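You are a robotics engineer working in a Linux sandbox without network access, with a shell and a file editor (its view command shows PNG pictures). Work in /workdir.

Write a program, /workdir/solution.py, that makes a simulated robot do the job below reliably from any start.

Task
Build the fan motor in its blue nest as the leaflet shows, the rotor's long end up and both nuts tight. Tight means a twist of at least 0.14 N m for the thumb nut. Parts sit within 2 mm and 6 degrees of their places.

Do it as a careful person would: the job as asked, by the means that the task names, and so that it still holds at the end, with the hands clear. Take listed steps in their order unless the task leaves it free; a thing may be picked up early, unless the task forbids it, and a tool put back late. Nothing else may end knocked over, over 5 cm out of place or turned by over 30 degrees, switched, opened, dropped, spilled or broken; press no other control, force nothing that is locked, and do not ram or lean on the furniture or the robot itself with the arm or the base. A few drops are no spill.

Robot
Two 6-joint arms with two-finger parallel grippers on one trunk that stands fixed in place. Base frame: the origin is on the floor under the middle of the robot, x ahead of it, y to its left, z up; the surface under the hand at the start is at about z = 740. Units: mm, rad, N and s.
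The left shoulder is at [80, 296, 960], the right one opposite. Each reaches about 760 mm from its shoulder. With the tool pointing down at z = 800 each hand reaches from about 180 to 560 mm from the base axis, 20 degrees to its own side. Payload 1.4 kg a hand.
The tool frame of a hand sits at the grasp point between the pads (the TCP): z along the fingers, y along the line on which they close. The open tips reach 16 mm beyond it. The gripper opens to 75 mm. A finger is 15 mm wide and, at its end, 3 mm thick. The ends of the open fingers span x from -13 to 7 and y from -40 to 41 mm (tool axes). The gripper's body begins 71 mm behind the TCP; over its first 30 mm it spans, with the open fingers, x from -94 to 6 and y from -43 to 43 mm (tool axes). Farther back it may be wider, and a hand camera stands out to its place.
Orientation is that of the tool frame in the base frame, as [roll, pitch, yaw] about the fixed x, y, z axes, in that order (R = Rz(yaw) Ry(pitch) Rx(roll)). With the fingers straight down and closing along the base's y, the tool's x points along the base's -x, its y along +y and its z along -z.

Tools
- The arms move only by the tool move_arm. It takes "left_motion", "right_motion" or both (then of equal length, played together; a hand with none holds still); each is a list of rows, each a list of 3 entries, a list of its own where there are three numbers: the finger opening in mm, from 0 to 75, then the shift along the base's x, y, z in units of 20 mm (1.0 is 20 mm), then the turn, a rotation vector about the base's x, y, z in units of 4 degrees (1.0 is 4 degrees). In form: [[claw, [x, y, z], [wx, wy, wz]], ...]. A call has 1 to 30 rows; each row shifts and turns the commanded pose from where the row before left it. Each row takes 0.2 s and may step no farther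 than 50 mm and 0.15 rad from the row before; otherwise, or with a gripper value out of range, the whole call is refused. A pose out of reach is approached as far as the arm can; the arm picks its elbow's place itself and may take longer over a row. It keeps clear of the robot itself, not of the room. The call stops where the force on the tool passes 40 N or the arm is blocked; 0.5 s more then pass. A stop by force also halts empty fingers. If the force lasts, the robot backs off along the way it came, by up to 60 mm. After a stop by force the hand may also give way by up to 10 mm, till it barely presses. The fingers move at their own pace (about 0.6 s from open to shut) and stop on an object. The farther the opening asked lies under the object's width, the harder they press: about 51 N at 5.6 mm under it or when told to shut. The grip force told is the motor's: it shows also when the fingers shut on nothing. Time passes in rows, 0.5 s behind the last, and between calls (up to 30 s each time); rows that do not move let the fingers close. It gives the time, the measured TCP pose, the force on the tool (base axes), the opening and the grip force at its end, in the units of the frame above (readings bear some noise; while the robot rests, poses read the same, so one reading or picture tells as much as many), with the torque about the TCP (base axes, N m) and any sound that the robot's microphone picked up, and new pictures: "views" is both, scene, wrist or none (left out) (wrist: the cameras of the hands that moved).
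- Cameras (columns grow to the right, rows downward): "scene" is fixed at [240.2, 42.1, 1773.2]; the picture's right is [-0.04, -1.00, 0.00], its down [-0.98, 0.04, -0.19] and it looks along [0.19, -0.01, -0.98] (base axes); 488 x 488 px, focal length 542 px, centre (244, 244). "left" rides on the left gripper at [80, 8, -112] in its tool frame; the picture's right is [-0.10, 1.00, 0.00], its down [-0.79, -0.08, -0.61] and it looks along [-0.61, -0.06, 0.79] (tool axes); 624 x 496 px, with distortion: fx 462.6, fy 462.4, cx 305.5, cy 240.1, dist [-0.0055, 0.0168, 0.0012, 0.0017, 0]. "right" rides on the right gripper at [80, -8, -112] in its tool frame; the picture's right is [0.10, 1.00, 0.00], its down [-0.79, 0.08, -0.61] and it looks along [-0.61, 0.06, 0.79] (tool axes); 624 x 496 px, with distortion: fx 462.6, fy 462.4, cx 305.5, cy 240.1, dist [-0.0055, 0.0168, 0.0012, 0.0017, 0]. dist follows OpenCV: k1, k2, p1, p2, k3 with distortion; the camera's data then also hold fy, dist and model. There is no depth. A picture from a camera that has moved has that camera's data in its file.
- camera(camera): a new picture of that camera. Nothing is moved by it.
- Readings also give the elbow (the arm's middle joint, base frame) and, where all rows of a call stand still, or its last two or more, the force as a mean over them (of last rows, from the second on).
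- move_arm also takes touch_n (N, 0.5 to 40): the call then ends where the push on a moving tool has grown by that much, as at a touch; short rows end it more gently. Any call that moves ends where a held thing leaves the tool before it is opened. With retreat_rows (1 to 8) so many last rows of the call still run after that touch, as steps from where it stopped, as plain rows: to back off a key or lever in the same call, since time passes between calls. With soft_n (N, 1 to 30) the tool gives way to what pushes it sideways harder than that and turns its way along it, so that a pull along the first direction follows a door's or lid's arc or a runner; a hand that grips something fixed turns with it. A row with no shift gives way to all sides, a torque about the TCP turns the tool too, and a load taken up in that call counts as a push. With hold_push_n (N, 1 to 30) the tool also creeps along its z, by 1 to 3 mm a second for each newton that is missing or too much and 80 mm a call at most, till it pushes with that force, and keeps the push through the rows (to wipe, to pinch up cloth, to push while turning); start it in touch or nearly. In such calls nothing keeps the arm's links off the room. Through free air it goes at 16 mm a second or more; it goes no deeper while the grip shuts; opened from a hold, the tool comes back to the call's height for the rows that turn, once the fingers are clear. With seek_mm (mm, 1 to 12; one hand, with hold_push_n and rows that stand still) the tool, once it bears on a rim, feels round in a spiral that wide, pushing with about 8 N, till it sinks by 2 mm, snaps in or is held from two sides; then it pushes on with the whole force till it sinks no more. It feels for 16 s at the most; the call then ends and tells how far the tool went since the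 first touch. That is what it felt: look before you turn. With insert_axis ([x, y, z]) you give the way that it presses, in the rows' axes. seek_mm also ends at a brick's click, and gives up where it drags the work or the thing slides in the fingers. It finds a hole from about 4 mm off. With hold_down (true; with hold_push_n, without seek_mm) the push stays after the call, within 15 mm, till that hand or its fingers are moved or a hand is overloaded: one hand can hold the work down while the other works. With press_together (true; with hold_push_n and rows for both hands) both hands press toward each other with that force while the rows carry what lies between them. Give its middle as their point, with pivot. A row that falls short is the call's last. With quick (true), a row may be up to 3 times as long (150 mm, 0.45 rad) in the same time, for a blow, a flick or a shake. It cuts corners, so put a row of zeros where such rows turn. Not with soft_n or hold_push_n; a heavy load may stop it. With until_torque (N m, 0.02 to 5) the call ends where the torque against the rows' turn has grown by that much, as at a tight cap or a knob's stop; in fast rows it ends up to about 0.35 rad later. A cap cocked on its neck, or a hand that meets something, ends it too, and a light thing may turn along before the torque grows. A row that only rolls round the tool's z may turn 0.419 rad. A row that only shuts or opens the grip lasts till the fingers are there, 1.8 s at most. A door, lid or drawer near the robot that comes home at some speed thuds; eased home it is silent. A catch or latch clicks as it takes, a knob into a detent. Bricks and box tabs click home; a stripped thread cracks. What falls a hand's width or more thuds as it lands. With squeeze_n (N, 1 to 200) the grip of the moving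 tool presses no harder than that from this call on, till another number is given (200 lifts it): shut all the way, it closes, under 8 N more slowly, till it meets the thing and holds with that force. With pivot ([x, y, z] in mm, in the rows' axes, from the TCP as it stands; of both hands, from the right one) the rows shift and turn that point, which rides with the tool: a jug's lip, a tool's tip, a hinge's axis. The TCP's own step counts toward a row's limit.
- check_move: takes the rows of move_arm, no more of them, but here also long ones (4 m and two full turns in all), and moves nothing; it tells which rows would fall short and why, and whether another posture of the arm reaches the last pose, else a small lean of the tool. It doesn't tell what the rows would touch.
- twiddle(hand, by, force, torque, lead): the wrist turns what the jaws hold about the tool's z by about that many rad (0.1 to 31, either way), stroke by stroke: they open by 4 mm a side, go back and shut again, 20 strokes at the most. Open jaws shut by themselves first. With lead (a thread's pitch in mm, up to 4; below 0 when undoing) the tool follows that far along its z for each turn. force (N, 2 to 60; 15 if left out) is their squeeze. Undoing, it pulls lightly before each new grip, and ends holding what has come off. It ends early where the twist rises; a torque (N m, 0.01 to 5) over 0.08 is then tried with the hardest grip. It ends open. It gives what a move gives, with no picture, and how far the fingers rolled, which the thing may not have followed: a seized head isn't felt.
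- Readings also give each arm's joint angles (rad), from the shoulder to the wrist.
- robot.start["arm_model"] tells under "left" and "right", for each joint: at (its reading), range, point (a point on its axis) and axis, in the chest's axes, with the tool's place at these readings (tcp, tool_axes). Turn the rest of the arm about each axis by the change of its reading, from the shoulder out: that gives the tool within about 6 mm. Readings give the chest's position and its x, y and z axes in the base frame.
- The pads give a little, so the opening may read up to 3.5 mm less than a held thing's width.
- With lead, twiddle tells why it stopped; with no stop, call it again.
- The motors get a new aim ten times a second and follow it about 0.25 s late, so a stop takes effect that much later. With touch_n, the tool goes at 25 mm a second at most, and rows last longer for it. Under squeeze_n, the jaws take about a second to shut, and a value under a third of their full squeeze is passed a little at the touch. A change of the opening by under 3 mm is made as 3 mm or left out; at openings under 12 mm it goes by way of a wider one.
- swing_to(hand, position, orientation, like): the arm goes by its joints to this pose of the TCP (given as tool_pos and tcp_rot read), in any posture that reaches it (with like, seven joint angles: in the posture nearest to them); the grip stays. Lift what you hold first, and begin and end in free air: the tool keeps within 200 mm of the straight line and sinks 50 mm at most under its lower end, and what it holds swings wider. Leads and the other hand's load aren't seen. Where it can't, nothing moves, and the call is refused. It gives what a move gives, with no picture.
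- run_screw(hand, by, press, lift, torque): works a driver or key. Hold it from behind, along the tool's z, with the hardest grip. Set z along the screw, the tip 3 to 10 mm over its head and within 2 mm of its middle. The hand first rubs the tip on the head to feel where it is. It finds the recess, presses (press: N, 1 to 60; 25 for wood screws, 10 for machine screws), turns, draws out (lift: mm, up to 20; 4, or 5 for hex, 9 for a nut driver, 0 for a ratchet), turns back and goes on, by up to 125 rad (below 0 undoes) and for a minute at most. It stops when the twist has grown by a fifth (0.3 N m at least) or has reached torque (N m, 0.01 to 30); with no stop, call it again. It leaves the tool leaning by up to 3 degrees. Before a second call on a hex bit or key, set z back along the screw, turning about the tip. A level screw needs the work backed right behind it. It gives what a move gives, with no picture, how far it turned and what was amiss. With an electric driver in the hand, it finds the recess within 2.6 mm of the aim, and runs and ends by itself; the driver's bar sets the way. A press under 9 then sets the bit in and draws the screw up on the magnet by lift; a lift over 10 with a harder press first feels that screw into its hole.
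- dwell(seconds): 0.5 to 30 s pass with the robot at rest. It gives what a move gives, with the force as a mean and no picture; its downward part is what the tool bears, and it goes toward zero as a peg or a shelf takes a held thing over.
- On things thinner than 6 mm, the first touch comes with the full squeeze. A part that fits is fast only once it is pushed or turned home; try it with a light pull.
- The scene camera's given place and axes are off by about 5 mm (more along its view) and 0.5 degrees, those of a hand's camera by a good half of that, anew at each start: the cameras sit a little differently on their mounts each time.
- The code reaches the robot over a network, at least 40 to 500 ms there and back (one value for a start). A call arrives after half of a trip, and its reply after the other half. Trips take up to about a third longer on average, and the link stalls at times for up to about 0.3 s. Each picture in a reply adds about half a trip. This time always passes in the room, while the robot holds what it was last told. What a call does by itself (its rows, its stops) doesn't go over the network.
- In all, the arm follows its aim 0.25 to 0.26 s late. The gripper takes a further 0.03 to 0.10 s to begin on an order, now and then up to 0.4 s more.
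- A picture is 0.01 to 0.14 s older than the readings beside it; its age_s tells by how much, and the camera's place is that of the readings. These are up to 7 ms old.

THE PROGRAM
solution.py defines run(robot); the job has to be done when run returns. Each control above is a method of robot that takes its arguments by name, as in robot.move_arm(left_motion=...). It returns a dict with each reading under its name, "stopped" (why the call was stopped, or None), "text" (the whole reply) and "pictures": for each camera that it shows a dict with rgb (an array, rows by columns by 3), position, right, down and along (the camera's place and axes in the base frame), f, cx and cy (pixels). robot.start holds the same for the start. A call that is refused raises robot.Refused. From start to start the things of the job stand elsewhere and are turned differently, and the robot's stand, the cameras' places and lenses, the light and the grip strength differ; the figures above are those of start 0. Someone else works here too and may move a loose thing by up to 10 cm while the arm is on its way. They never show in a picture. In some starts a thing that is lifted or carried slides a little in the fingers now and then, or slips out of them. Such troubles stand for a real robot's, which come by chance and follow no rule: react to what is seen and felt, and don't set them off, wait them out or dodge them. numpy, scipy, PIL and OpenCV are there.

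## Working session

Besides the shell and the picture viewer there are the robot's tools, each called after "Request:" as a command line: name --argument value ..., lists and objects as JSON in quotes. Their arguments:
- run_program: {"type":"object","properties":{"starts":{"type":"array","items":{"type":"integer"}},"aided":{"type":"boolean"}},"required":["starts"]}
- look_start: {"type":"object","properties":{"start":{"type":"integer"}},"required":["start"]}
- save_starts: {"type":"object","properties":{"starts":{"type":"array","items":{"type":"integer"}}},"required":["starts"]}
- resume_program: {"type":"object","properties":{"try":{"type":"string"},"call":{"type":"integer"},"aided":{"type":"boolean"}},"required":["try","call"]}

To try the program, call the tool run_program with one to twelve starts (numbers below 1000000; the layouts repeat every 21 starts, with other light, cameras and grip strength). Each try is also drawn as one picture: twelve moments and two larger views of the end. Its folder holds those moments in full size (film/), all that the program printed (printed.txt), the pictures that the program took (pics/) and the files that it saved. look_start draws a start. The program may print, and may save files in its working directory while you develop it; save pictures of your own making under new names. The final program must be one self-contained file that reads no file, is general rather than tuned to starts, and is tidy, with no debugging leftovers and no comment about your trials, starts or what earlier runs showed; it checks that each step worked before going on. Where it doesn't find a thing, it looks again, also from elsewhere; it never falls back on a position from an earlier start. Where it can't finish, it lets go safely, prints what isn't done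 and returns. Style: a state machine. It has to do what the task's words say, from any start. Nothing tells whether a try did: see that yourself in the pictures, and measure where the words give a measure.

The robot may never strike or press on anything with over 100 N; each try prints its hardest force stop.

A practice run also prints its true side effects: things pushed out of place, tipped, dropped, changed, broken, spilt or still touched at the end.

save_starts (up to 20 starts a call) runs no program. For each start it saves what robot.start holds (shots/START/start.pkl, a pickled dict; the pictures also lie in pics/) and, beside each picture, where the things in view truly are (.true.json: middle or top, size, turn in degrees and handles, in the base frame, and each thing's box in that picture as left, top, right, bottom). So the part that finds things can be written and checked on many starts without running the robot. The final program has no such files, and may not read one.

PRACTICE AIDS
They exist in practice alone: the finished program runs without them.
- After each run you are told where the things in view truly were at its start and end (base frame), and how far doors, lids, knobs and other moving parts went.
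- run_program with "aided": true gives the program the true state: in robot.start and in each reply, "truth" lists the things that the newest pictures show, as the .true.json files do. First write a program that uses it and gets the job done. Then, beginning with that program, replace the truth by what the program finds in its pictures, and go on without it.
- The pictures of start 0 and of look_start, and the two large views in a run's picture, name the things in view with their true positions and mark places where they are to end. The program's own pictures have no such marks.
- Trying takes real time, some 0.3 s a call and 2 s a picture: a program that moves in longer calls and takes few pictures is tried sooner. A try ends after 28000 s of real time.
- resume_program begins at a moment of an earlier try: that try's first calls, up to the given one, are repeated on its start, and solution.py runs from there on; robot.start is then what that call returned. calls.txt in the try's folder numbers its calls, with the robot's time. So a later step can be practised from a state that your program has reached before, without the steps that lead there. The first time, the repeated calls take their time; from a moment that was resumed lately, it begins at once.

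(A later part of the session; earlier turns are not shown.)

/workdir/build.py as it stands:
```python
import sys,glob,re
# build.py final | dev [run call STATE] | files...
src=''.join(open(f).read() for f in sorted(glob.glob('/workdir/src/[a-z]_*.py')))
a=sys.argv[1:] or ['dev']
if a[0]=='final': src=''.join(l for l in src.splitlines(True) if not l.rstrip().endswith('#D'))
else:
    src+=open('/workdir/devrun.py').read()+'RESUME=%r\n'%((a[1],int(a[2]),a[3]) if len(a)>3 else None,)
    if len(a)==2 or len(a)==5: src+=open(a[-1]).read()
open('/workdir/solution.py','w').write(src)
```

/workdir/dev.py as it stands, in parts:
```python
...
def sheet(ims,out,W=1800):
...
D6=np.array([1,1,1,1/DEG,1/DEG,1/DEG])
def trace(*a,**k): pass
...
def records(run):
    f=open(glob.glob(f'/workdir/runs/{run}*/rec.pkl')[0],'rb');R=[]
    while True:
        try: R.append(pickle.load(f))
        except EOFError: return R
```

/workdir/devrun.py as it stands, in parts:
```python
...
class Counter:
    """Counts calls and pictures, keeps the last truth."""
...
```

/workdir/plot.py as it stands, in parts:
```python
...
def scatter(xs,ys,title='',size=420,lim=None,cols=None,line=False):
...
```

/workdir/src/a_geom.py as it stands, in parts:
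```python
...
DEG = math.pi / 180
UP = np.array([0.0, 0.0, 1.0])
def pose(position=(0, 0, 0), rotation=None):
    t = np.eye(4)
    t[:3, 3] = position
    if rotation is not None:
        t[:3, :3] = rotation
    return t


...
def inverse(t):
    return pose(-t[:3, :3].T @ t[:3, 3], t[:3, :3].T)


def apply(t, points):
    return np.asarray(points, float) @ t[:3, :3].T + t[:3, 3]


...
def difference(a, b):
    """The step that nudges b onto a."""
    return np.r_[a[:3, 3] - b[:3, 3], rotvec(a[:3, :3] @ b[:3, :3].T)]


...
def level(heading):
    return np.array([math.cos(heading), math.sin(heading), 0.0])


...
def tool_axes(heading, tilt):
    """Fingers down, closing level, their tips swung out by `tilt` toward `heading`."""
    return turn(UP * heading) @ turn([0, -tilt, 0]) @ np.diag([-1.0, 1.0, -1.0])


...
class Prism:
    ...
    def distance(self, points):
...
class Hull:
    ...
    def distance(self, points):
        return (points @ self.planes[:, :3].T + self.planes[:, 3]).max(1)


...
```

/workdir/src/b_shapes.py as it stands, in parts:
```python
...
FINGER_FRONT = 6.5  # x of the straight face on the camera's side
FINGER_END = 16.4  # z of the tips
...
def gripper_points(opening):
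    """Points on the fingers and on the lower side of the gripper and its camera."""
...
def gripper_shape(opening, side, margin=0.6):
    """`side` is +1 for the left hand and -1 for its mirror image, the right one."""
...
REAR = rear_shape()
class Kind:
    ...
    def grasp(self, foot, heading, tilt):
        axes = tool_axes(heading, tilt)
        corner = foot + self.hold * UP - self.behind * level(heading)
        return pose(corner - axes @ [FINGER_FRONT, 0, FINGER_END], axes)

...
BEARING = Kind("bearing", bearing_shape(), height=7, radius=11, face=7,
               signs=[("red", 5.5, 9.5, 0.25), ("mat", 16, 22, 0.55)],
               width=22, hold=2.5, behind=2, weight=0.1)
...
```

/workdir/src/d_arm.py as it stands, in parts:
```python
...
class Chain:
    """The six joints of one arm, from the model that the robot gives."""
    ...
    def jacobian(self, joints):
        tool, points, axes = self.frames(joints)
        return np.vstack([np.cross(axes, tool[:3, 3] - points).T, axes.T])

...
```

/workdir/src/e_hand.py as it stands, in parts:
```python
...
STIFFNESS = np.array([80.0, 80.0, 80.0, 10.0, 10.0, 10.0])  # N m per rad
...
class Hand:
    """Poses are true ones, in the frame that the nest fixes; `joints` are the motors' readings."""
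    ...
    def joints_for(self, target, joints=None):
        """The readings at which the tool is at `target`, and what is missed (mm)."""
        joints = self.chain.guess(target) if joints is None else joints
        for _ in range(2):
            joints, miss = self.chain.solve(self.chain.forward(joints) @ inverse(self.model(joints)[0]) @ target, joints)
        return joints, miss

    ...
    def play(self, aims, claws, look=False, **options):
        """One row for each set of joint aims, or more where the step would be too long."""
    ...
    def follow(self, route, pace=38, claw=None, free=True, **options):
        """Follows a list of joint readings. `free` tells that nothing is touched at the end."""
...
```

```bash
cd /workdir && cut -c1-220 runs/021_start0/printed.txt; tail -32 runs/021_start0/solution.py | cut -c1-220
```

```text
from [ 0.61 -0.47  4.6  -0.01 -0.04 -0.38] to [ 3.   -1.49 -1.02 -0.16 -0.41 -0.18] (0.75, 0.74, 0.92) [8.8, -4.2, 2.7]
from [-1.34 -1.42 -0.58  0.22  0.37  0.12] to [ 0.85 -2.43 -0.84  0.02 -0.47  0.77] (0.78, 0.79, 0.91) [7.1, -1.8, 2.0]
from [-1.02 -1.27  0.91  0.07  0.15 -0.27] to [ 0.38 -1.45 -4.94  0.02 -0.05 -0.06] (0.78, 0.77, 0.91) [0.5, 0.4, 2.0]
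from [ 0.89  0.39  4.65 -0.03 -0.12  0.47] to [ 0.32  0.5  -9.02  0.22  0.27  0.71] (0.75, 0.74, 0.94) [-3.4, 1.7, -1.0]
from [-0.93  1.57  5.22  0.08 -0.04 -0.17] to [ 0.11  1.05 -8.84  0.2  -0.03  0.2 ] (0.78, 0.74, 0.92) [-6.4, 3.4, -0.3]
from [ 0.56  0.7   1.12  0.2   0.31 -0.24] to [ 3.3  -0.78 -1.12 -0.16 -0.27 -0.47] (0.74, 0.76, 0.93) [7.7, -4.1, 3.9]
from [ 0.55 -1.64  2.27  0.03  0.19  0.36] to [ 1.38 -2.22 -1.12 -0.08  0.03  0.23] (0.78, 0.77, 0.91) [-8.3, 3.3, -1.1]
from [ 0.02 -0.97  1.87  0.23  0.25  0.14] to [ 0.36 -1.13 -7.41  0.2   0.15  0.18] (0.77, 0.75, 0.92) [3.0, -1.0, 1.9]
from [ 2.74  0.03  4.87 -0.37 -0.51 -0.3 ] to [ 5.43 -1.45 -0.82 -0.47 -0.97  0.12] (0.71, 0.77, 0.92) [-1.3, 0.2, 3.5]
from [-0.59  0.    1.51 -0.16  0.12 -0.04] to [ 0.36 -0.4  -4.93 -0.17  0.14 -0.18] (0.74, 0.77, 0.91) [1.3, -0.4, 1.1]
KEPT b2on call 39
90 None [-0.29 -0.92 89.91 -0.13 -0.14  0.8 ] (0.76, 0.76, 0.94) [6.7, -3.1, 0.5] [] [([535.0, 90.0, 834.0], [830.0, 838.0])]
80 None [-0.57 -0.04 80.97  0.19 -0.04  1.1 ] (0.82, 0.78, 0.98) [-3.4, 1.0, 0.6] [] [([534.0, 90.0, 825.0], [822.0, 829.0])]
72 None [ 0.64 -0.61 76.6   0.27 -0.35  1.08] (0.77, 0.81, 0.97) [0.5, -0.6, 1.9] [] [([536.0, 90.0, 821.0], [817.0, 824.0])]
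68 None [ 0.31 -0.28 67.4   0.32 -0.19  0.11] (0.79, 0.81, 0.93) [2.3, -2.7, 0.9] [] [([535.0, 90.0, 811.0], [808.0, 815.0])]
64 None [ 0.35 -0.39 64.29  0.4  -0.14  0.34] (0.8, 0.83, 0.94) [1.0, -1.6, 0.8] [] [([535.0, 90.0, 808.0], [805.0, 812.0])]
60 None [ 0.19 -0.27 59.3  -0.2  -0.14 -2.01] (0.77, 0.83, 0.94) [0.4, -1.5, 0.0] [] [([535.0, 90.0, 803.0], [800.0, 807.0])]
56 None [ 0.54 -0.45 58.56 -0.2  -0.09 -0.18] (0.78, 0.83, 0.98) [1.9, -0.3, 1.2] [] [([536.0, 90.0, 803.0], [799.0, 806.0])]
52 None [ 0.82 -0.49 58.04 -0.14 -0.16  0.35] (0.79, 0.81, 0.99) [4.3, -1.1, 4.7] [] [([536.0, 90.0, 802.0], [798.0, 806.0])]
KEPT b2dn call 47
def push_aim(hand,q,point,force):
    return q-hand.droop+(lever(point-hand.place[:3,3])@hand.chain.jacobian(q))[:3].T@np.asarray(force,float)*1e-3/STIFFNESS
def hover(hand,N,name,held,goal,tol=.4,tries=10,**kw):
    """goal() gives the wanted pose of the part"""
    for k in range(tries):
        held=observe(hand,N,name,held,**kw);e=difference(goal(),hand.place@held)
        print('   hover',e*D6,hand.last)
        if abs(e[2])>1.5 or np.abs(e[3:]).max()>.8*DEG or np.linalg.norm(e[:2])>4:
            hand.go(goal()@inverse(held),pace=6,look=True);continue
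        J=lever_of(hand,(hand.place@held)[:3,3])[:2,3:5];dq=np.linalg.solve(J,e[:2]);act=np.abs(dq)*np.linalg.norm(J,axis=0)>tol
        if not act.any(): break
        q=hand.joints.copy();q[3:5]+=dq*act;hand.go_joints([q],look=True)
    return held
def main(robot):
    L,R,tr,N,held=resume(robot,'020_start0','b2');name='ball bearing'
    ST=REAR.joined(SH['wound stator'],22);SR=ST.joined(SH['rotor'],10)
    hd,tl=reach_tilt(L,N[:3,3])
    G=lambda z,off=(0,0):shifted(turned_to(L,held,L.subject@pose([0,0,z]),hd),[*off,0])
    rng=np.random.default_rng(0)
    for i in range(12):
        off=rng.uniform(-1.2,1.2,2)*(0<i<9)
        L.free=True;L.go(G(109,off)@inverse(held),pace=6,look=True);held=observe(L,N,name,held,target=SR)
        L.go(G(105,off)@inverse(held),pace=3,look=True);held=observe(L,N,name,held,target=SR);a=rel(L,held,G(103))
        L.free=False;L.go(shifted(L.place,UP*(-a[2]-6)),pace=1.5,look=True);held=observe(L,N,name,held,target=SR);b=rel(L,held,G(103))
        print('from',a,'to',b,L.last,L.reply['left_ft_force'])
        if i>=8 and b[2]<-3: break
        L.go(shifted(L.place,UP*12),pace=3)
    keep(robot,'b2on',(L,R,tr,N,held))
    for z in (90,80,72,68,64,60,56,52):
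        st=L.go(G(z)@inverse(held),pace=3,look=True);held=observe(L,N,name,held,target=SR)
        print(z,st,rel(L,held,G(0)),L.last,L.reply['left_ft_force'],extra(L.reply)[1:],[(t['centre'],t['foot_top_z']) for t in truth(L.reply,name)])
    keep(robot,'b2dn',(L,R,tr,N,held))
```

```bash
cd /workdir && for r in 015 016 017; do echo "=== $r"; tail -14 runs/${r}_start0/printed.txt | cut -c1-230; done; tail -25 runs/016_start0/solution.py | cut -c1-220
```

```text
=== 015
[ 1.22 -0.32  5.42 -0.43 -0.33  0.09] 12.4
[ 1.18  0.04  3.92 -0.11 -0.3   0.05] 12.4
2 None [] bearing 0.93 [0.65 0.21 3.27 0.29 0.09 0.  ] (0.96, 0.87, 0) [0.9, -0.5, 2.7] tool [-1.16  1.07  1.42  0.21  0.3   0.08] flex [-0.2  -0.11  0.12 -0.03  0.04 -0.01] dq [-0.65 -2.49 -2.03 10.48  2.24  1.25]
5 None [] bearing 0.9 [ 0.37  0.43  3.09  0.29 -0.26 -0.  ] (0.95, 0.86, 0) [4.2, -1.3, 5.9] tool [-1.22  0.99  0.82  0.17  0.23  0.05] flex [-0.1   0.03  0.57  0.01 -0.04 -0.02] dq [-1.23 -0.82  1.04  5.64  0.31  1.37]
10 None [] bearing 0.76 [-0.59  1.09  3.14 -1.52 -0.14 -0.01] (0.97, 0.86, 0) [0.2, -0.3, 9.4] tool [-1.71  1.26  0.14  0.26  0.3   0.06] flex [ 0.74 -0.36  1.58 -0.05 -0.19 -0.01] dq [-0.82  2.19  3.99  5.06  1.69  1.51]
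15 None [] bearing 0.91 [-1.21  0.77  1.   -0.11 -0.35 -0.  ] (0.66, 0.8, 0) [-0.2, 0.1, 12.5] tool [-2.67  1.07 -1.74  0.33 -0.25  0.04] flex [ 0.25 -0.5   1.71 -0.06 -0.84  0.  ] dq [-0.21  8.4   6.5   1.9   1.58  1.49]
20 None [] bearing 0.89 [-1.98  0.7   0.66  0.38 -0.44 -0.  ] (0.59, 0.82, 0) [0.8, 0.0, 17.3] tool [-3.31  0.87 -2.18  0.34  0.34 -0.02] flex [ 0.4  -0.11  1.78 -0.17  0.15 -0.  ] dq [ 0.86 15.66 -0.56  9.01  1.89  1.7 ]
26 None [] bearing 0.25 [-2.02  1.07  0.52  0.99 -0.42 -0.  ] (0.31, 0.42, 0) [0.8, -1.1, 22.3] tool [-5.38  1.76 -5.31  0.54  0.83 -0.02] flex [0. 0. 0. 0. 0. 0.] dq [-0.08 20.28  3.37 10.68  0.78  1.51]
raised 0.1834862385321101 [-1.34  0.45  0.97  1.21  0.03  0.  ]
KEPT b1p call 10
=== 016
  lift miss [-0.02  8.74 -2.2   6.39  4.5   0.02]
  lift miss [ 0.12 -7.79  0.91 -4.9   0.36  0.06]
  droop change [ 0.89 17.   14.47 12.8   0.   -0.38] JtF [-0.    4.39  2.52  0.38  0.13 -0.01] [1.1, 1.2, -0.3]
   hover [  8.44   3.2  -18.49  -0.08  -1.72  -0.19] (0.95, 0.81, 0.88)
   hover [ 4.94 -0.35  1.78 -0.24 -0.89 -0.05] (0.98, 0.79, 0.89)
   hover [ 1.88 -1.37  2.58 -0.44 -0.51  0.05] (0.91, 0.81, 0.88)
   hover [ 0.61  0.18  2.15  0.14 -0.22  0.01] (0.92, 0.79, 0.88)
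   hover [ 0.61 -0.09 -1.71  0.17 -0.01  0.22] (0.96, 0.77, 0.88)
   hover [-0.89 -0.48 -1.66  0.16  0.27  0.04] (0.91, 0.83, 0.89)
   hover [-0.45 -1.2  -1.06 -0.06  0.25 -0.08] (0.94, 0.79, 0.86)
   hover [ 1.14 -0.76 -0.52  0.07 -0.35  0.04] (0.88, 0.86, 0.87)
   hover [ 1.18 -0.75 -0.77  0.07 -0.34  0.02] (0.91, 0.83, 0.88)
   hover [ 1.23 -0.75 -0.83  0.07 -0.4   0.01] (0.91, 0.82, 0.88)
KEPT st call 25
=== 017
[ 0. -0.] from [ 0.44  0.4  -0.89  0.    0.18  0.03] to [ 0.67  0.35 -3.61  0.02  0.22  0.04] (0.96, 0.82, 0.89) stack [ 0.97 -0.13  0.24] [1.1, -0.8, -2.1]
[-1.38 -1.45] from [-1.84  0.03  1.19  0.12  0.13  0.06] to [-0.71  0.15 -6.36 -0.07 -0.07  0.16] (0.98, 0.82, 0.9) stack [-0.01 -0.14  0.37] [-1.6, 1.1, -3.4]
[0.94 1.24] from [ 0.91  0.71  1.3  -0.18 -0.1  -0.  ] to [ 0.34  0.7  -2.66 -0.15 -0.23  0.02] (0.97, 0.82, 0.9) stack [ 0.86 -0.13  0.37] [-0.7, 0.4, -1.2]
[0.32 0.69] from [ 0.58  1.17  2.09  0.02 -0.08 -0.03] to [ 0.59  0.68 -3.14 -0.01  0.12 -0.02] (0.92, 0.83, 0.9) stack [0.35 0.47 0.18] [-0.4, 0.1, -1.5]
[0.13 1.31] from [-0.86  3.31  0.31  0.16  0.13  0.19] to [ 0.69  2.7  -0.02  0.08 -0.12  0.05] (0.89, 0.84, 0.88) stack [0.09 0.45 0.11] [4.1, -2.8, 0.9]
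[ 0.95 -1.49] from [ 2.21 -0.01  0.17 -0.05  0.08  0.52] to [ 2.96 -0.29  0.04 -0.12 -0.07  0.47] (0.93, 0.81, 0.9) stack [0.02 0.49 0.15] [1.0, -1.0, 0.3]
[ 1.07 -1.4 ] from [ 2.07 -1.7   3.9  -0.08 -0.31 -0.05] to [ 2.38 -1.85 -0.08  0.   -0.21 -0.1 ] (0.89, 0.81, 0.87) stack [-0.16  0.48  0.16] [1.7, 0.1, 1.0]
[ 0.69 -0.97] from [-0.16 -0.99  1.1  -0.07  0.03  0.  ] to [-0.34 -0.17 -4.8  -0.03  0.22 -0.1 ] (0.97, 0.8, 0.89) stack [-0.2  -0.02  0.23] [-0.3, -0.6, -2.5]
[1.09 0.12] from [ 1.03  0.99  2.87  0.17 -0.06  0.02] to [ 2.43  0.49 -0.15  0.15 -0.12  0.  ] (0.88, 0.85, 0.86) stack [-0.38 -0.08  0.15] [-2.1, 0.5, 1.1]
[-0.6  -0.23] from [-0.73  0.55  0.65 -0.13  0.13  0.06] to [-0.69  0.4  -4.12 -0.1   0.11  0.08] (0.96, 0.77, 0.89) stack [-0.39 -0.04  0.15] [-1.4, 0.8, -1.8]
    return ft
def rel(hand,held,goal): return difference(hand.place@held,goal)*D6
def push_aim(hand,q,point,force):
    return q-hand.droop+(lever(point-hand.place[:3,3])@hand.chain.jacobian(q))[:3].T@np.asarray(force,float)*1e-3/STIFFNESS
def hover(hand,N,name,held,goal,tol=.4,tries=10,**kw):
    """goal() gives the wanted pose of the part"""
    for k in range(tries):
        held=observe(hand,N,name,held,**kw);e=difference(goal(),hand.place@held)
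        print('   hover',e*D6,hand.last)
        if abs(e[2])>1.5 or np.abs(e[3:]).max()>.8*DEG or np.linalg.norm(e[:2])>4:
            hand.go(goal()@inverse(held),pace=6,look=True);continue
        J=lever_of(hand,(hand.place@held)[:3,3])[:2,3:5];dq=np.linalg.solve(J,e[:2]);act=np.abs(dq)*np.linalg.norm(J,axis=0)>tol
        if not act.any(): break
        q=hand.joints.copy();q[3:5]+=dq*act;hand.go_joints([q],look=True)
    return held
def main(robot):
    L,R,tr,N,goal=resume(robot,'015_start0','b1p');name='wound stator'
    observe(L,N,None,None);stack=L.subject;print('stack',difference(stack,N)*D6,L.last)
    L.free=True;L.go(shifted(L.place,UP*80));L.grip(75)
    held=pick(L,[t for t in tr if t['name']==name][0],heading=-24*DEG,tilt=25*DEG)
    attend_stack(L,N,stack);k=round((yaw_of(L.place@held)-math.atan2(L.place[1,2],L.place[0,2]))/(math.pi/2))
    G=lambda z:L.subject@upright([0,0,z],k*math.pi/2)
    L.go(pose([*L.place[:2,3],880],L.place[:3,:3]),G(100)@inverse(held),look=True);held=observe(L,N,name,held)
    held=hover(L,N,name,held,lambda:G(70.5+3))
    keep(robot,'st',(L,R,tr,N,held,k))
```

```bash
cd /workdir && ls runs/031_start63/pics/*.png | sed -n '52,75p' | xargs -n1 basename | tr '\n' ' '; cat crop.py | head -20
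```

```text
072_left.png 073_left.png 074_left.png 082_left.png 084_left.png 085_left.png 086_left.png 094_left.png 096_left.png 097_left.png 099_left.png 106_left.png 108_left.png 109_left.png 111_left.png 118_left.png 120_left.png 121_left.png 122_left.png 130_left.png 133_left.png 134_left.png 135_left.png 136_left.png import sys,cv2,numpy as np
# crop.py out scale (file x0 y0 x1 y1)...   coords in the upright (rotated) picture
out,sc=sys.argv[1],float(sys.argv[2]);a=sys.argv[3:];ims=[]
for i in range(0,len(a),5):
    im=cv2.imread(a[i]);
    if 'scene' not in a[i] and '/v_' not in a[i]: im=im[::-1,::-1]
    x0,y0,x1,y1=map(int,a[i+1:i+5])
    c=cv2.resize(im[y0:y1,x0:x1],None,fx=sc,fy=sc,interpolation=cv2.INTER_CUBIC)
    c=(255*(c/255.)**0.8).astype(np.uint8)
    for x in range((x0+19)//20*20,x1,20):
        cv2.line(c,(int((x-x0+.5)*sc),0),(int((x-x0+.5)*sc),6),(0,255,255),1);cv2.putText(c,str(x),(int((x-x0)*sc)-10,18),0,0.35,(0,255,255),1)
    for y in range((y0+19)//20*20,y1,20):
        cv2.line(c,(0,int((y-y0+.5)*sc)),(6,int((y-y0+.5)*sc)),(0,255,255),1);cv2.putText(c,str(y),(8,int((y-y0)*sc)+5),0,0.35,(0,255,255),1)
    ims.append(c)
H=max(i.shape[0] for i in ims)
cv2.imwrite(out,np.hstack([np.pad(i,((0,H-i.shape[0]),(0,4),(0,0))) for i in ims]))
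```

```bash
cd /workdir && P=runs/031_start63/pics; python crop.py tmp/a.png 2.2 $P/072_left.png 210 260 410 480 $P/082_left.png 210 260 410 480 $P/086_left.png 210 260 410 480 $P/122_left.png 210 260 410 480; python crop.py tmp/b.png 2.2 $P/094_left.png 210 260 410 480 $P/106_left.png 210 260 410 480 $P/118_left.png 210 260 410 480 $P/130_left.png 210 260 410 480; python -c "
import cv2,numpy as np
cv2.imwrite('tmp/a.png',np.vstack([cv2.imread('tmp/a.png'),cv2.imread('tmp/b.png')]))"
```

```text
(no output)
```

View /workdir/tmp/a.png

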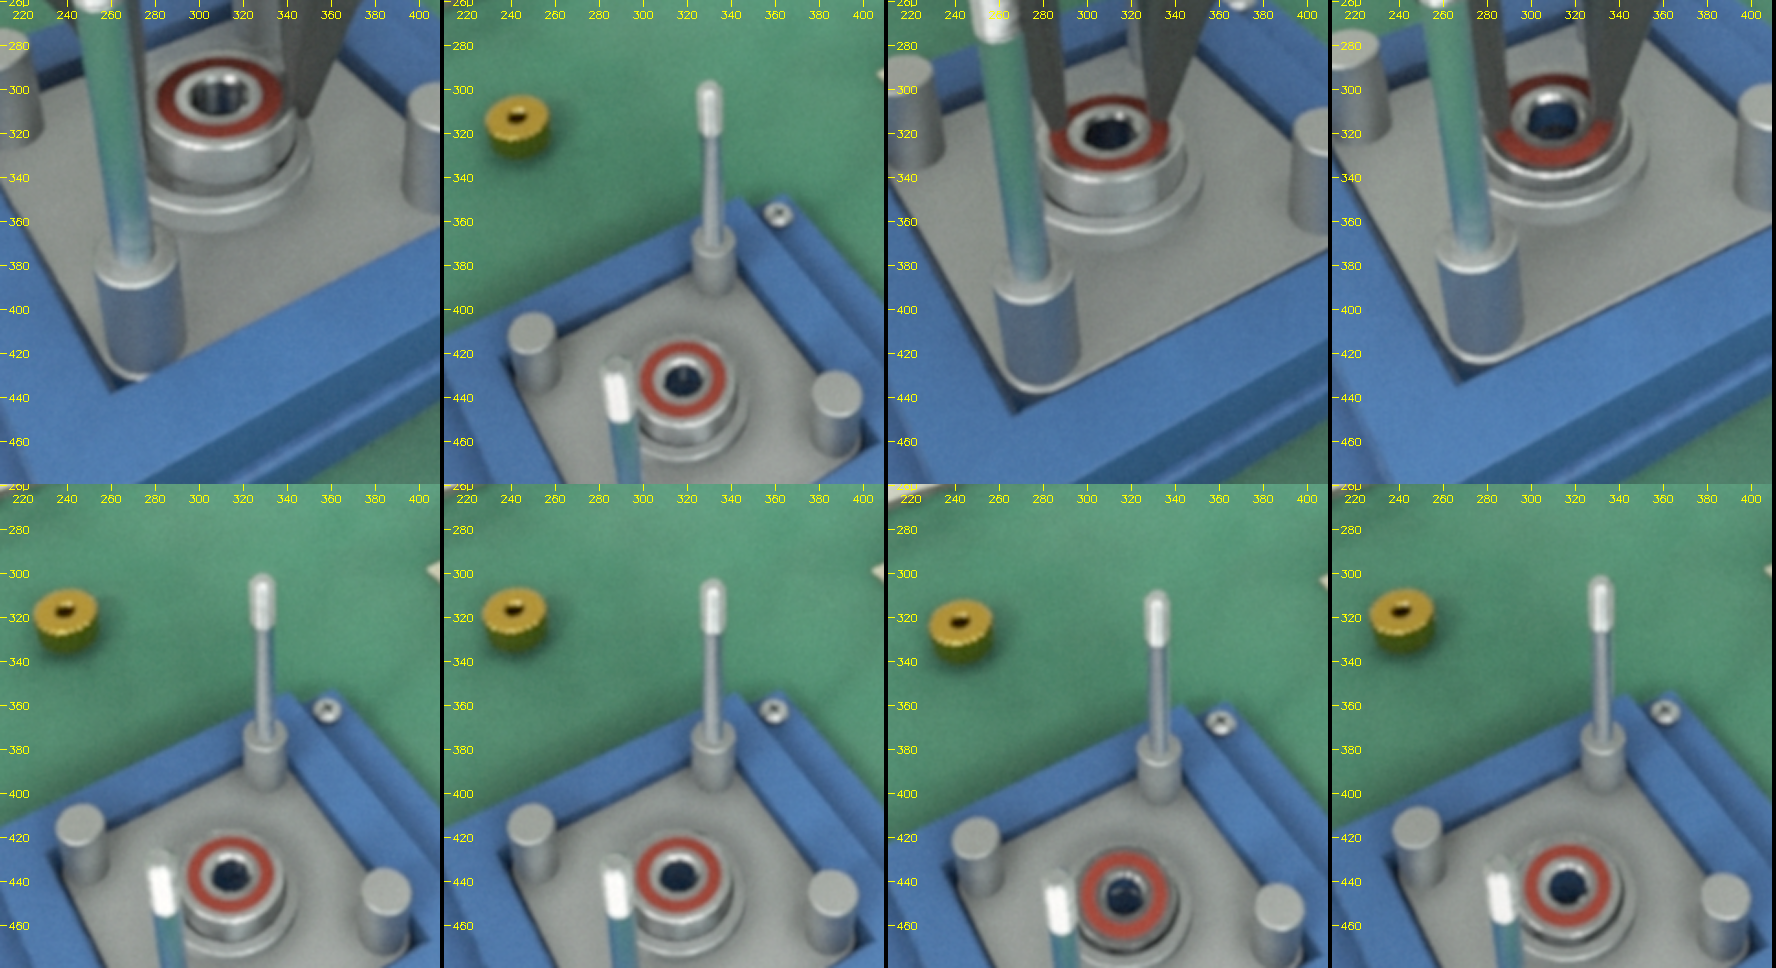

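```bash
cd /workdir && cat > x1.py <<'E'

def run(robot):
    rb=Counter(robot,0);h=Hand(rb,'left')
    h.errors[:]=0;h.lag.learn=lambda *a:None;h.weight=0
    def at(r,z,tilt,hd=-5): return pose(h.chain.points[0]*[1,1,0]+r*level(hd*DEG)+z*UP,tool_axes(hd*DEG,tilt*DEG))
    q=h.joints_for(at(510,880,24))[0];h.follow([q]);h.play([q],[75]);out={}
    for name,w,amp in (('wrist',[1,0,0,1,1,0],20),('j2',[0,1,0,0,0,0],32),('j3',[0,0,1,0,0,0],24)):
        A=[];Q=[]
        for a in np.r_[np.arange(0,amp,1.5),np.arange(amp,-amp,-1.5),np.arange(-amp,amp*.7,1.5),0]:
            h.play([q+np.array(w)*a*1e-3],[75]);A.append(a);Q.append((h.joints-q)*1e3)
        out[name]=(np.array(A),np.array(Q))
    pickle.dump(out,open('stairs.pkl','wb'))
E
python build.py dev x1.py
cat > a3.py <<'E'
from dev import *
def dense(shape):
    P=[]
    for s in shape.solids:
        if not s.square and s.half[0]<6:
            P+= [[*s.centre,z,s.half[0]] for z in np.arange(s.z[1],s.z[0],-2)]
    return np.array(P)
def gap(built,grasp,claw):
    P=dense(built);g=gripper_shape(claw,1,0)
    loc=apply(inverse(grasp),P[:,:3]);d=min((s.distance(loc)-P[:,3]).min() for s in g.solids)
    return min(d,built.distance(apply(grasp,gripper_points(claw))[2*12:]))
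hs=np.arange(-75,76,7.5)
print('      ',hs.astype(int))
for tilt in (14,18,22,26,30,34):
    print(tilt,'hold',np.array([min(gap(REAR,BEARING.grasp(np.array([0,0,16.9]),h*DEG,tilt*DEG),c) for c in (21,25,30)) for h in hs]).round().astype(int))
for tilt in (14,18,22,26,30,34):
    def ab(h):
        ax=tool_axes(h*DEG,tilt*DEG);return pose(np.array([0,0,21.])-ax@[FINGER_FRONT-1.5,0,FINGER_END],ax)
    print(tilt,'press',np.array([gap(REAR,ab(h),12) for h in hs]).round().astype(int))
E
python a3.py
```

```text
       [-75 -67 -60 -52 -45 -37 -30 -22 -15  -7   0   7  15  22  30  37  45  52  60  67  75]
14 hold [-4 -3  1  4  8  4  1 -3 -4 -5 -3 -2 -3 -6 -4 -2 -1 -2 -4 -6 -3]
18 hold [-4 -3  1  5  8  5  1 -3 -4 -4 -2 -3 -7 -5 -3 -1  0 -1 -3 -5 -7]
22 hold [-3 -1  1  5  8  5  1 -1 -3 -3 -5 -8 -7 -4 -2  0  2  0 -2 -4 -7]
26 hold [-4 -1  3  6  8  6  3 -1 -4 -6 -9 -9 -6 -3 -1  1  3  1 -1 -3 -6]
30 hold [ -5  -2   2   6   8   6   2  -2  -5  -9 -10  -8  -5  -2   0   3   4   3   0  -2  -5]
34 hold [-5 -2  2  6  8  6  2 -2 -5 -9 -9 -7 -4 -1  2  4  6  4  2 -1 -4]
14 press [ 0 -3 -3  0  4  0 -3 -3  0  3  5  2  0  2  5  7  8  7  5  2  0]
18 press [ 1 -2 -3  1  5  1 -3 -2  1  3  1 -2  1  3  6  8  9  8  6  3  1]
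22 press [ 1  0  0  1  5  1  0  0  1 -1 -4 -2  1  4  7  9 10  9  7  4  1]
26 press [-3 -2  0  2  5  2  0 -2 -3 -5 -4 -1  2  5  8 10 10 10  8  5  2]
30 press [-8 -6 -2  2  6  2 -2 -6 -8 -7 -3  0  3  6  9 10 10 10  9  6  3]
34 press [-10  -6  -2   2   6   2  -2  -6 -10  -6  -3   1   4   7   9   9   9   9   9   7   4]
```

Request:
run_program --starts '[63]' --aided true

```text
start 63: the program ran to its end; ended at 203 s after 247 calls; force stops 0; side effects: none; picture: runs/036_start63/film.png
truly, at the start (base frame, mm): ball bearing middle [375.0, 290.0, 743.0], turned 59.0 degrees; ball bearing middle [471.0, 242.0, 743.0], turned 153.0 degrees; wound stator middle [564.0, 305.0, 758.0], turned -24.0 degrees; rotor middle [667.0, 159.0, 786.0], turned -28.0 degrees; front motor bracket middle [454.0, -231.0, 752.0], turned 71.0 degrees; thumb nut middle [640.0, 85.0, 746.0], turned -143.0 degrees; thumb nut middle [513.0, -36.0, 746.0], turned 20.0 degrees; rear motor bracket middle [535.0, 90.0, 783.0], turned -90.0 degrees
truly, at the end (base frame, mm): ball bearing middle [375.0, 290.0, 743.0], turned 59.0 degrees; ball bearing middle [471.0, 242.0, 743.0], turned 153.0 degrees; wound stator middle [564.0, 305.0, 758.0], turned -24.0 degrees; rotor middle [667.0, 159.0, 786.0], turned -28.0 degrees; front motor bracket middle [454.0, -231.0, 752.0], turned 71.0 degrees; thumb nut middle [640.0, 85.0, 746.0], turned -143.0 degrees; thumb nut middle [513.0, -36.0, 746.0], turned 20.0 degrees; rear motor bracket middle [535.0, 90.0, 783.0], turned -90.0 degrees; motor leaflet middle [810.0, 169.0, 873.0], turned -88.0 degrees
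```

```bash
cd /workdir && cat plot.py; python -c "import matplotlib; print(matplotlib.__version__)"; ls runs/036*
```

```text
import numpy as np,cv2
def scatter(xs,ys,title='',size=420,lim=None,cols=None,line=False):
    im=np.full((size,size,3),255,np.uint8);xs=np.asarray(xs,float);ys=np.asarray(ys,float)
    x0,x1,y0,y1=lim or (xs.min(),xs.max()+1e-9,ys.min(),ys.max()+1e-9)
    f=lambda x,y:(int(30+(x-x0)/(x1-x0)*(size-40)),int(size-20-(y-y0)/(y1-y0)*(size-40)))
    for lo,hi,ax in((x0,x1,0),(y0,y1,1)):
        st=10**np.floor(np.log10((hi-lo)/2));st=st*(1 if (hi-lo)/st<10 else 2)
        for t in np.arange(np.ceil(lo/st)*st,hi,st):
            a,b=(f(t,y0),f(t,y1)) if ax==0 else (f(x0,t),f(x1,t));cv2.line(im,a,b,(225,)*3);cv2.putText(im,'%g'%round(t,4),(a[0]-8,size-5) if ax==0 else (0,a[1]+3),0,.35,(0,0,0))
    for i,(x,y) in enumerate(zip(xs,ys)):
        cv2.circle(im,f(x,y),2,(200,0,0) if cols is None else cols[i],-1)
        if line and i: cv2.line(im,f(xs[i-1],ys[i-1]),f(x,y),(200,120,120))
    cv2.putText(im,title,(35,14),0,.45,(0,0,0));return im
calls.txt
film
film.png
pics
printed.txt
rec.pkl
solution.py
stairs.pklTraceback (most recent call last):
  File "<string>", line 1, in <module>
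    import matplotlib; print(matplotlib.__version__)
    ^^^^^^^^^^^^^^^^^
ModuleNotFoundError: No module named 'matplotlib'
```

```bash
cd /workdir && cat > a4.py <<'E'
from dev import *
from plot import scatter
o=pickle.load(open('runs/036_start63/stairs.pkl','rb'));ims=[]
for n,js in (('wrist',(0,3,4)),('j2',(1,)),('j3',(2,))):
    A,Q=o[n]
    for j in js: ims.append(scatter(A,Q[:,j],f'j{j+1}',line=True))
    print(n,'others range',np.ptp(Q,axis=0))
A,Q=o['j2'];ims.append(scatter(A,Q[:,2],'j3 while j2',line=True))
sheet(ims,'tmp/a.png',1300)
E
python a4.py
```

```text
wrist others range [29.18  1.97 10.64 39.25 21.56  8.95]
j2 others range [ 4.21 35.1  21.59 19.52  5.83  2.39]
j3 others range [ 5.18  3.55 40.2  15.87  3.58  3.72]
```

View /workdir/tmp/a.png

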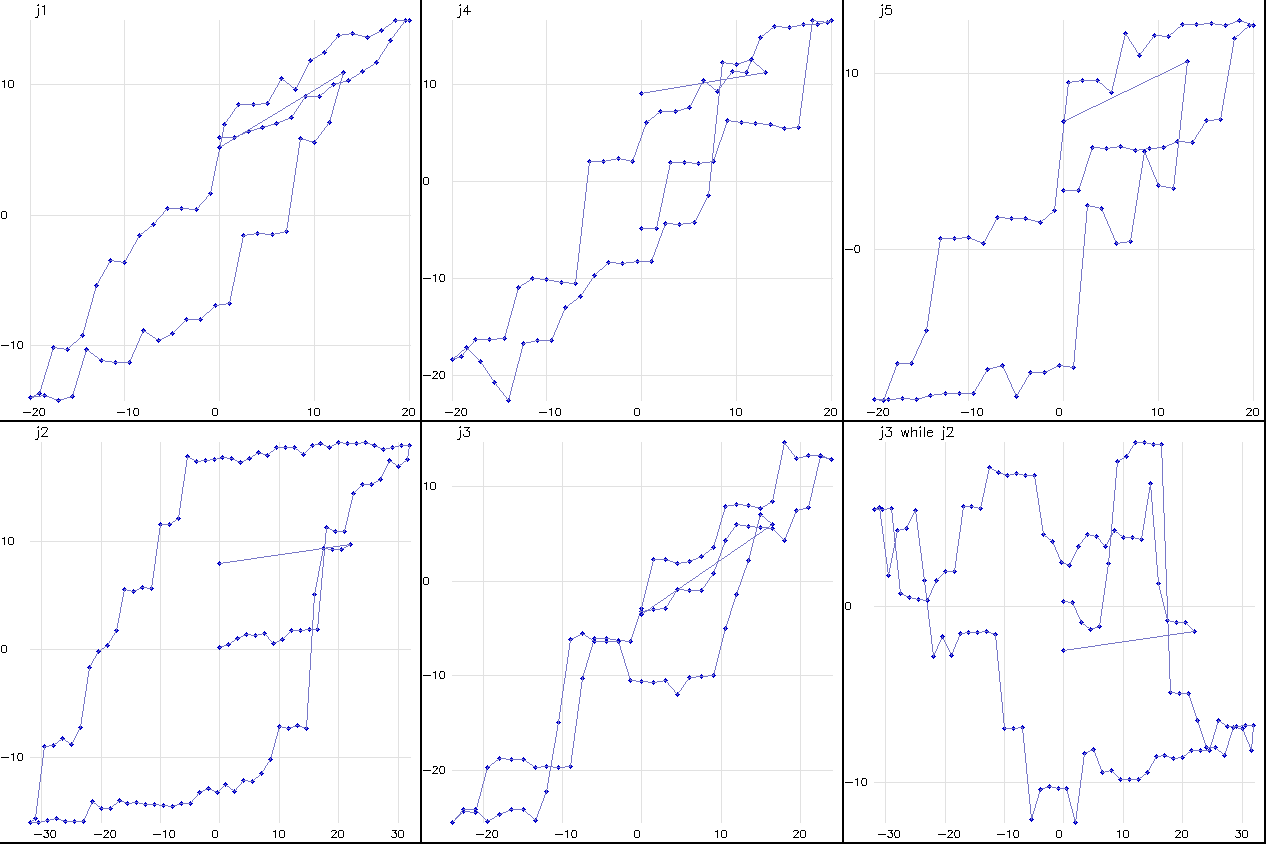

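```bash
cd /workdir && cat > a5.py <<'E'
from dev import *
from plot import scatter
R=records('036')[2:];ch=Chain(pickle.load(open('shots/0/start.pkl','rb')),'left')
T=np.array([-(ch.jacobian(r['joints'])*np.r_[[1e-3]*3,[1]*3][:,None]).T@np.r_[r['force'],r['torque']]/STIFFNESS*1e3 for r in R])
E=np.array([(r['aim']-r['joints'])*1e3 for r in R]);Q=np.array([r['joints']*1e3 for r in R]);t=np.array([r['time'] for r in R])
print(np.polyfit(E[:,1],T[:,1],1),np.std(T-E,axis=0),np.mean(T-E,axis=0))
for i in list(range(62,110)): print(i,round(t[i]-t[i-1],1),'dq',(Q[i]-Q[i-1]).round(0).astype(int),'aim-q',E[i].round().astype(int),'tau/k',T[i].round().astype(int),'cart',(difference(R[i]['command'],R[i]['read'])*D6).round(1))
print(R[50]['text'])
E
python a5.py
```

```text
[ 0.   -1.15] [  3.86  13.03  16.42 100.43  10.9    4.29] [ 1.49  2.06 -2.03  3.11  6.16 -2.06]
62 0.9 dq [2 0 0 1 0 0] aim-q [ 4  0  1 -1  8  0] tau/k [  5   9  18 110 -12   7] cart [ 0.  -0.9 -0.3  0.4 -0.  -0.1]
63 0.8 dq [ 4  1  2 -1  7  0] aim-q [ 2 -1 -1  2  2  0] tau/k [ -1  -8 -14 -81   3  -1] cart [-0.2 -0.8  0.7  0.1 -0.   0. ]
64 0.8 dq [-6 -1  0 -2 -3  0] aim-q [-5  0  0 -9 -7  1] tau/k [  -2  -17  -31 -183    0   -2] cart [ 2.4  1.1  0.8 -0.4 -0.5  0.3]
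65 0.8 dq [0 0 0 0 1 0] aim-q [-5  0  0 -9 -8  1] tau/k [   0  -16  -24 -129   -3    1] cart [ 2.4  1.2  0.7 -0.5 -0.5  0.2]
66 0.8 dq [1 0 0 0 1 0] aim-q [-6  1  0 -9 -9  0] tau/k [  2  -8 -16 -94 -10   4] cart [ 2.2  1.3  0.  -0.5 -0.4  0.2]
67 0.8 dq [ 0  1 -1  1 -1  0] aim-q [ -6   2   1 -10  -8   0] tau/k [   0   -6  -16 -108   -2    2] cart [ 2.   1.3 -0.7 -0.5 -0.3  0.2]
68 0.8 dq [0 0 0 0 0 0] aim-q [ -6   3   1 -10  -8   0] tau/k [ -6  -4 -11 -72  13  -1] cart [ 1.8  1.3 -1.4 -0.5 -0.3  0.2]
69 0.8 dq [ 0  0  0 -5  0  0] aim-q [-5  5  1 -5 -8  1] tau/k [ 3  4  4 12 -9  0] cart [ 0.6  1.1 -2.5 -0.5  0.1  0.2]
70 0.8 dq [ 0  0  4 -6  0  0] aim-q [-5  6 -2  1 -8  1] tau/k [-4 17 21 98  7 -1] cart [ 0.3  1.3 -2.3 -0.4  0.3  0.2]
71 0.8 dq [ 1 -1  6 -4  1  1] aim-q [-6  8 -8  5 -9  0] tau/k [-4  3 10 67 10  0] cart [ 0.7  1.4 -1.9 -0.4  0.3  0.1]
72 0.8 dq [ 0  0  0  0 -1 -1] aim-q [-6 10 -8  5 -8  0] tau/k [ 1  1  8 56 -3  2] cart [ 0.6  1.6 -2.4 -0.4  0.4  0.2]
73 0.8 dq [-1  1  1 -1 -1 -2] aim-q [-5 10 -9  6 -7  2] tau/k [ -1  -8 -15 -87  -2  -4] cart [ 0.5  1.3 -2.5 -0.3  0.4  0.3]
74 0.8 dq [0 0 0 0 0 0] aim-q [-5 12 -9  6 -7  2] tau/k [  -4   -6  -16 -102    6   -6] cart [ 0.4  1.3 -3.2 -0.3  0.5  0.3]
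75 0.9 dq [0 0 0 0 0 0] aim-q [-5 13 -9  6 -7  2] tau/k [ -2   2  -2 -32   6  -9] cart [ 0.1  1.3 -4.  -0.3  0.6  0.3]
76 0.8 dq [0 0 0 0 0 0] aim-q [-5 15 -9  6 -7  2] tau/k [ -4  -2  -7 -49   3   0] cart [ 0.   1.3 -4.7 -0.3  0.6  0.3]
77 0.8 dq [  0   9 -14  16  -2   0] aim-q [ -5   7   5 -10  -5   2] tau/k [  -7  -24  -41 -232   14   -8] cart [ 0.5  1.3 -4.2 -0.2  0.1  0.3]
78 0.8 dq [0 0 0 0 1 0] aim-q [-5  9  5 -9 -6  2] tau/k [  -6  -10  -27 -175   12   -8] cart [ 0.3  1.3 -5.2 -0.3  0.3  0.3]
79 0.8 dq [0 0 0 0 0 0] aim-q [-5 10  5 -9 -6  2] tau/k [  -3  -18  -32 -188    9   -7] cart [ 0.2  1.3 -5.9 -0.3  0.4  0.3]
80 0.8 dq [-1  4 -2  0  0  0] aim-q [-4  8  6 -9 -6  2] tau/k [  -9  -10  -28 -191   22   -8] cart [-0.2  0.8 -5.4 -0.3  0.4  0.1]
81 0.8 dq [ 0  1 -2  1  0  0] aim-q [ -4   9   8 -10  -6   2] tau/k [  1  -4 -10 -66  -7  -2] cart [-0.5  0.9 -6.3 -0.3  0.4  0.1]
82 0.9 dq [0 0 0 0 0 0] aim-q [ -4  10   8 -10  -6   2] tau/k [ -4   3  -4 -42   7  -3] cart [-0.6  0.9 -7.  -0.3  0.5  0.1]
83 0.8 dq [ 1  0  0 -5  0  0] aim-q [-4 11  8 -5 -6  2] tau/k [  3  12  13  55 -16   2] cart [-2.   1.2 -7.8 -0.3  0.8  0.1]
84 0.8 dq [-1  2  2  0 -1  0] aim-q [-4 11  7 -5 -5  2] tau/k [ -8   8  -3 -65  17 -11] cart [-1.7  1.  -7.2 -0.2  0.7  0.2]
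85 0.8 dq [ 0 -1  0  0  0  0] aim-q [-4 13  7 -5 -6  2] tau/k [ -4   3 -10 -98   8  -5] cart [-1.8  1.1 -8.3 -0.3  0.9  0.1]
86 0.8 dq [ 0  1 -1  0  0  0] aim-q [-4 14  8 -5 -6  2] tau/k [-2 11  7  9 -1 -1] cart [-2.1  1.2 -9.  -0.3  1.   0.1]
87 0.8 dq [0 1 1 0 0 0] aim-q [-4 13  7 -5 -6  2] tau/k [  0   1  -5 -49  -4   2] cart [-1.7  1.1 -8.3 -0.3  0.9  0.1]
88 0.8 dq [1 0 0 0 0 0] aim-q [-4 12  7 -5 -6  2] tau/k [ -6   5  -7 -82  12  -2] cart [-1.6  1.2 -7.5 -0.3  0.8  0.1]
89 0.8 dq [0 0 0 0 0 1] aim-q [-5 10  7 -5 -6  0] tau/k [ -2   2  -6 -61   2   1] cart [-1.4  1.3 -6.9 -0.3  0.7  0.1]
90 0.8 dq [-1  0  0  0  0 -2] aim-q [-4  9  7 -5 -6  2] tau/k [ -3  -5 -14 -97   2  -2] cart [-1.3  1.  -6.3 -0.3  0.6  0.1]
91 0.8 dq [0 0 0 2 0 0] aim-q [-4  7  6 -8 -6  2] tau/k [  -3   -9  -24 -162    7   -4] cart [-0.4  1.1 -5.1 -0.4  0.4  0.1]
92 0.8 dq [ 0  0 -2  0  0  0] aim-q [-4  5  8 -8 -6  2] tau/k [ -2   0  -8 -67   0  -3] cart [-0.7  1.2 -4.7 -0.4  0.4  0.1]
93 0.8 dq [0 0 0 0 0 0] aim-q [-4  4  8 -8 -6  2] tau/k [  0 -10 -17 -94  -3   0] cart [-0.6  1.  -4.1 -0.4  0.3  0.1]
94 0.8 dq [0 0 0 0 0 0] aim-q [-4  2  8 -8 -6  2] tau/k [  1  -6 -12 -71  -2  -4] cart [-0.4  1.  -3.3 -0.4  0.2  0.1]
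95 0.8 dq [0 0 0 2 0 0] aim-q [-4  1  9 -9 -6  2] tau/k [  4  -9 -14 -78 -14   2] cart [-0.1  1.  -2.6 -0.4  0.   0.1]
96 0.8 dq [1 0 0 0 2 0] aim-q [-5  0  9 -9 -8  1] tau/k [ 1 11 16 79  1  0] cart [ 0.   0.9 -2.1 -0.5  0.1  0.1]
97 0.8 dq [ 0  0  0  0 -1  0] aim-q [-5 -2  8 -9 -8  1] tau/k [  2   1  -4 -40  -6   2] cart [ 0.3  1.1 -1.1 -0.4 -0.1  0.1]
98 0.8 dq [0 0 0 0 0 0] aim-q [ -5  -3   9 -10  -8   1] tau/k [  0  -7 -13 -81   3  -2] cart [ 0.4  1.1 -0.5 -0.4 -0.2  0.1]
99 0.8 dq [-1 -1 -1 -3 -2  0] aim-q [-4 -4  9 -6 -5  2] tau/k [ -3  12  24 150   7  -3] cart [-0.6  1.1 -0.6 -0.3 -0.   0.2]
100 0.8 dq [1 1 0 0 0 0] aim-q [-4 -6 10 -6 -6  2] tau/k [-6 10 15 84 17 -8] cart [-0.3  1.2  0.3 -0.3 -0.1  0.2]
101 0.9 dq [0 0 0 0 0 0] aim-q [-4 -8 10 -6 -6  2] tau/k [-7  3 10 67 14 -3] cart [-0.2  1.2  1.  -0.3 -0.2  0.2]
102 0.8 dq [0 0 0 0 0 0] aim-q [-4 -9 10 -6 -6  2] tau/k [  4  -1   7  61 -16   3] cart [-0.1  1.1  1.7 -0.3 -0.3  0.2]
103 0.8 dq [ 0 -1  1  0  0  0] aim-q [ -4 -10   9  -6  -6   2] tau/k [-2  7  8 36  1 -1] cart [ 0.   1.1  2.4 -0.3 -0.4  0.2]
104 0.8 dq [0 0 0 0 0 0] aim-q [ -4 -12   9  -6  -5   2] tau/k [ -2   3  16 115   3  -6] cart [ 0.1  1.1  3.2 -0.3 -0.4  0.2]
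105 0.8 dq [ 0  0  1 -1  0  0] aim-q [ -4 -13   8  -5  -5   2] tau/k [ 2  3  8 56 -7 -3] cart [ 0.3  0.9  4.  -0.4 -0.5  0.2]
106 1.1 dq [1 0 0 2 0 0] aim-q [ -4 -14   8  -8  -6   2] tau/k [  0   4  23 177  -1   1] cart [ 0.8  1.1  4.6 -0.4 -0.7  0.2]
107 1.0 dq [ 0  0 -4 -3  0  0] aim-q [ -4 -16  12  -4  -5   2] tau/k [ -4  14  41 274   6  -6] cart [-0.9  1.3  4.2 -0.3 -0.4  0.2]
108 0.8 dq [ 0  0  2 -2  0  0] aim-q [ -4 -17  10  -2  -5   2] tau/k [-4 -4  0 14  6 -5] cart [-0.8  1.2  5.4 -0.3 -0.4  0.2]
109 0.8 dq [0 0 0 0 0 0] aim-q [ -4 -19  10  -2  -5   2] tau/k [-7 -2  6 58 15 -6] cart [-0.6  1.2  6.1 -0.4 -0.5  0.2]
time_s: 45.2
left_tool_pos: [568.8, 259.2, 877.9]
left_tcp_rot: [-3.133, 0.422, 3.065]
left_ft_force: [-0.3, -1.2, -1.4]
left_torque: [-0.03, -0.07, -0.01]
left_opening: 75.0
left_finger_force: 0.1
left_joint angles: [0.079, 0.763, 0.0, 1.189, 0.768, 1.564, 0.002]
left_elbow: [262.1, 284.1, 1150.8]
right_tool_pos: [267.3, -50.6, 965.8]
right_tcp_rot: [3.133, -0.002, -3.138]
right_ft_force: [-0.3, -0.4, 0.1]
right_torque: [-0.01, 0.01, -0.01]
right_opening: 75.0
right_finger_force: 0.0
right_joint angles: [0.777, 0.311, 0.0, 1.522, 1.304, 1.562, 0.773]
right_elbow: [132.0, -229.0, 1211.1]
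left joints allow a turn about the tool's z of: [2.094, -2.094]
chest position: [0.1, -0.1, 960.0]
chest axes: [[1.0, 0.0, 0.0], [0.0, 1.0, 0.0], [0.0, 0.0, 1.0]]
```

```bash
cd /workdir && cat > x1.py <<'E'

def run(robot):
    rb=Counter(robot,0);h=Hand(rb,'left')
    h.errors[:]=0;h.weight=0
    def at(r,z,tilt,hd=-5): return pose(h.chain.points[0]*[1,1,0]+r*level(hd*DEG)+z*UP,tool_axes(hd*DEG,tilt*DEG))
    q=h.joints_for(at(510,880,24))[0];h.follow([q]);h.play([h.joints],[75])
    def show(name,Q): trace(name);trace((np.diff(np.array(Q),axis=0).T*1e3).round().astype(int))
    a=h.aim.copy()
    for name,f in (('zero',lambda i:[a]),('zero x6',lambda i:[a]*6),('tiny',lambda i:[a+np.array([0,1,0,0,0,0])*1e-4*(i%2)]),('small',lambda i:[a+np.array([0,1,0,0,0,0])*2e-3*(i%2)]),('j2 band',lambda i:[a+np.array([0,1,0,0,0,0])*10e-3*(i%2*2-1)]),
            ('j2 move',lambda i:[a+np.array([0,1,0,0,0,0])*k*1e-3*(i%2*2-1) for k in (10,14,18,22)])):
        Q=[h.joints]
        for i in range(24): r=f(i);h.play(r,[75]*len(r));Q.append(h.joints)
        show(name,Q);trace('  off',((np.array(Q)-a)*1e3).mean(0),((np.array(Q)-a)*1e3).std(0))
E
python build.py dev x1.py
```

```text
(no output)
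```

Request:
run_program --starts '[63]' --aided true

```text
start 63: the program ran to its end; ended at 159 s after 146 calls; force stops 0; side effects: none; picture: runs/037_start63/film.png
truly, at the start (base frame, mm): ball bearing middle [375.0, 290.0, 743.0], turned 59.0 degrees; ball bearing middle [471.0, 242.0, 743.0], turned 153.0 degrees; wound stator middle [564.0, 305.0, 758.0], turned -24.0 degrees; rotor middle [667.0, 159.0, 786.0], turned -28.0 degrees; front motor bracket middle [454.0, -231.0, 752.0], turned 71.0 degrees; thumb nut middle [640.0, 85.0, 746.0], turned -143.0 degrees; thumb nut middle [513.0, -36.0, 746.0], turned 20.0 degrees; rear motor bracket middle [535.0, 90.0, 783.0], turned -90.0 degrees
truly, at the end (base frame, mm): ball bearing middle [375.0, 290.0, 743.0], turned 59.0 degrees; ball bearing middle [471.0, 242.0, 743.0], turned 153.0 degrees; wound stator middle [564.0, 305.0, 758.0], turned -24.0 degrees; rotor middle [667.0, 159.0, 786.0], turned -28.0 degrees; front motor bracket middle [454.0, -231.0, 752.0], turned 71.0 degrees; thumb nut middle [640.0, 85.0, 746.0], turned -143.0 degrees; thumb nut middle [513.0, -36.0, 746.0], turned 20.0 degrees; rear motor bracket middle [535.0, 90.0, 783.0], turned -90.0 degrees; motor leaflet middle [810.0, 169.0, 873.0], turned -88.0 degrees
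```

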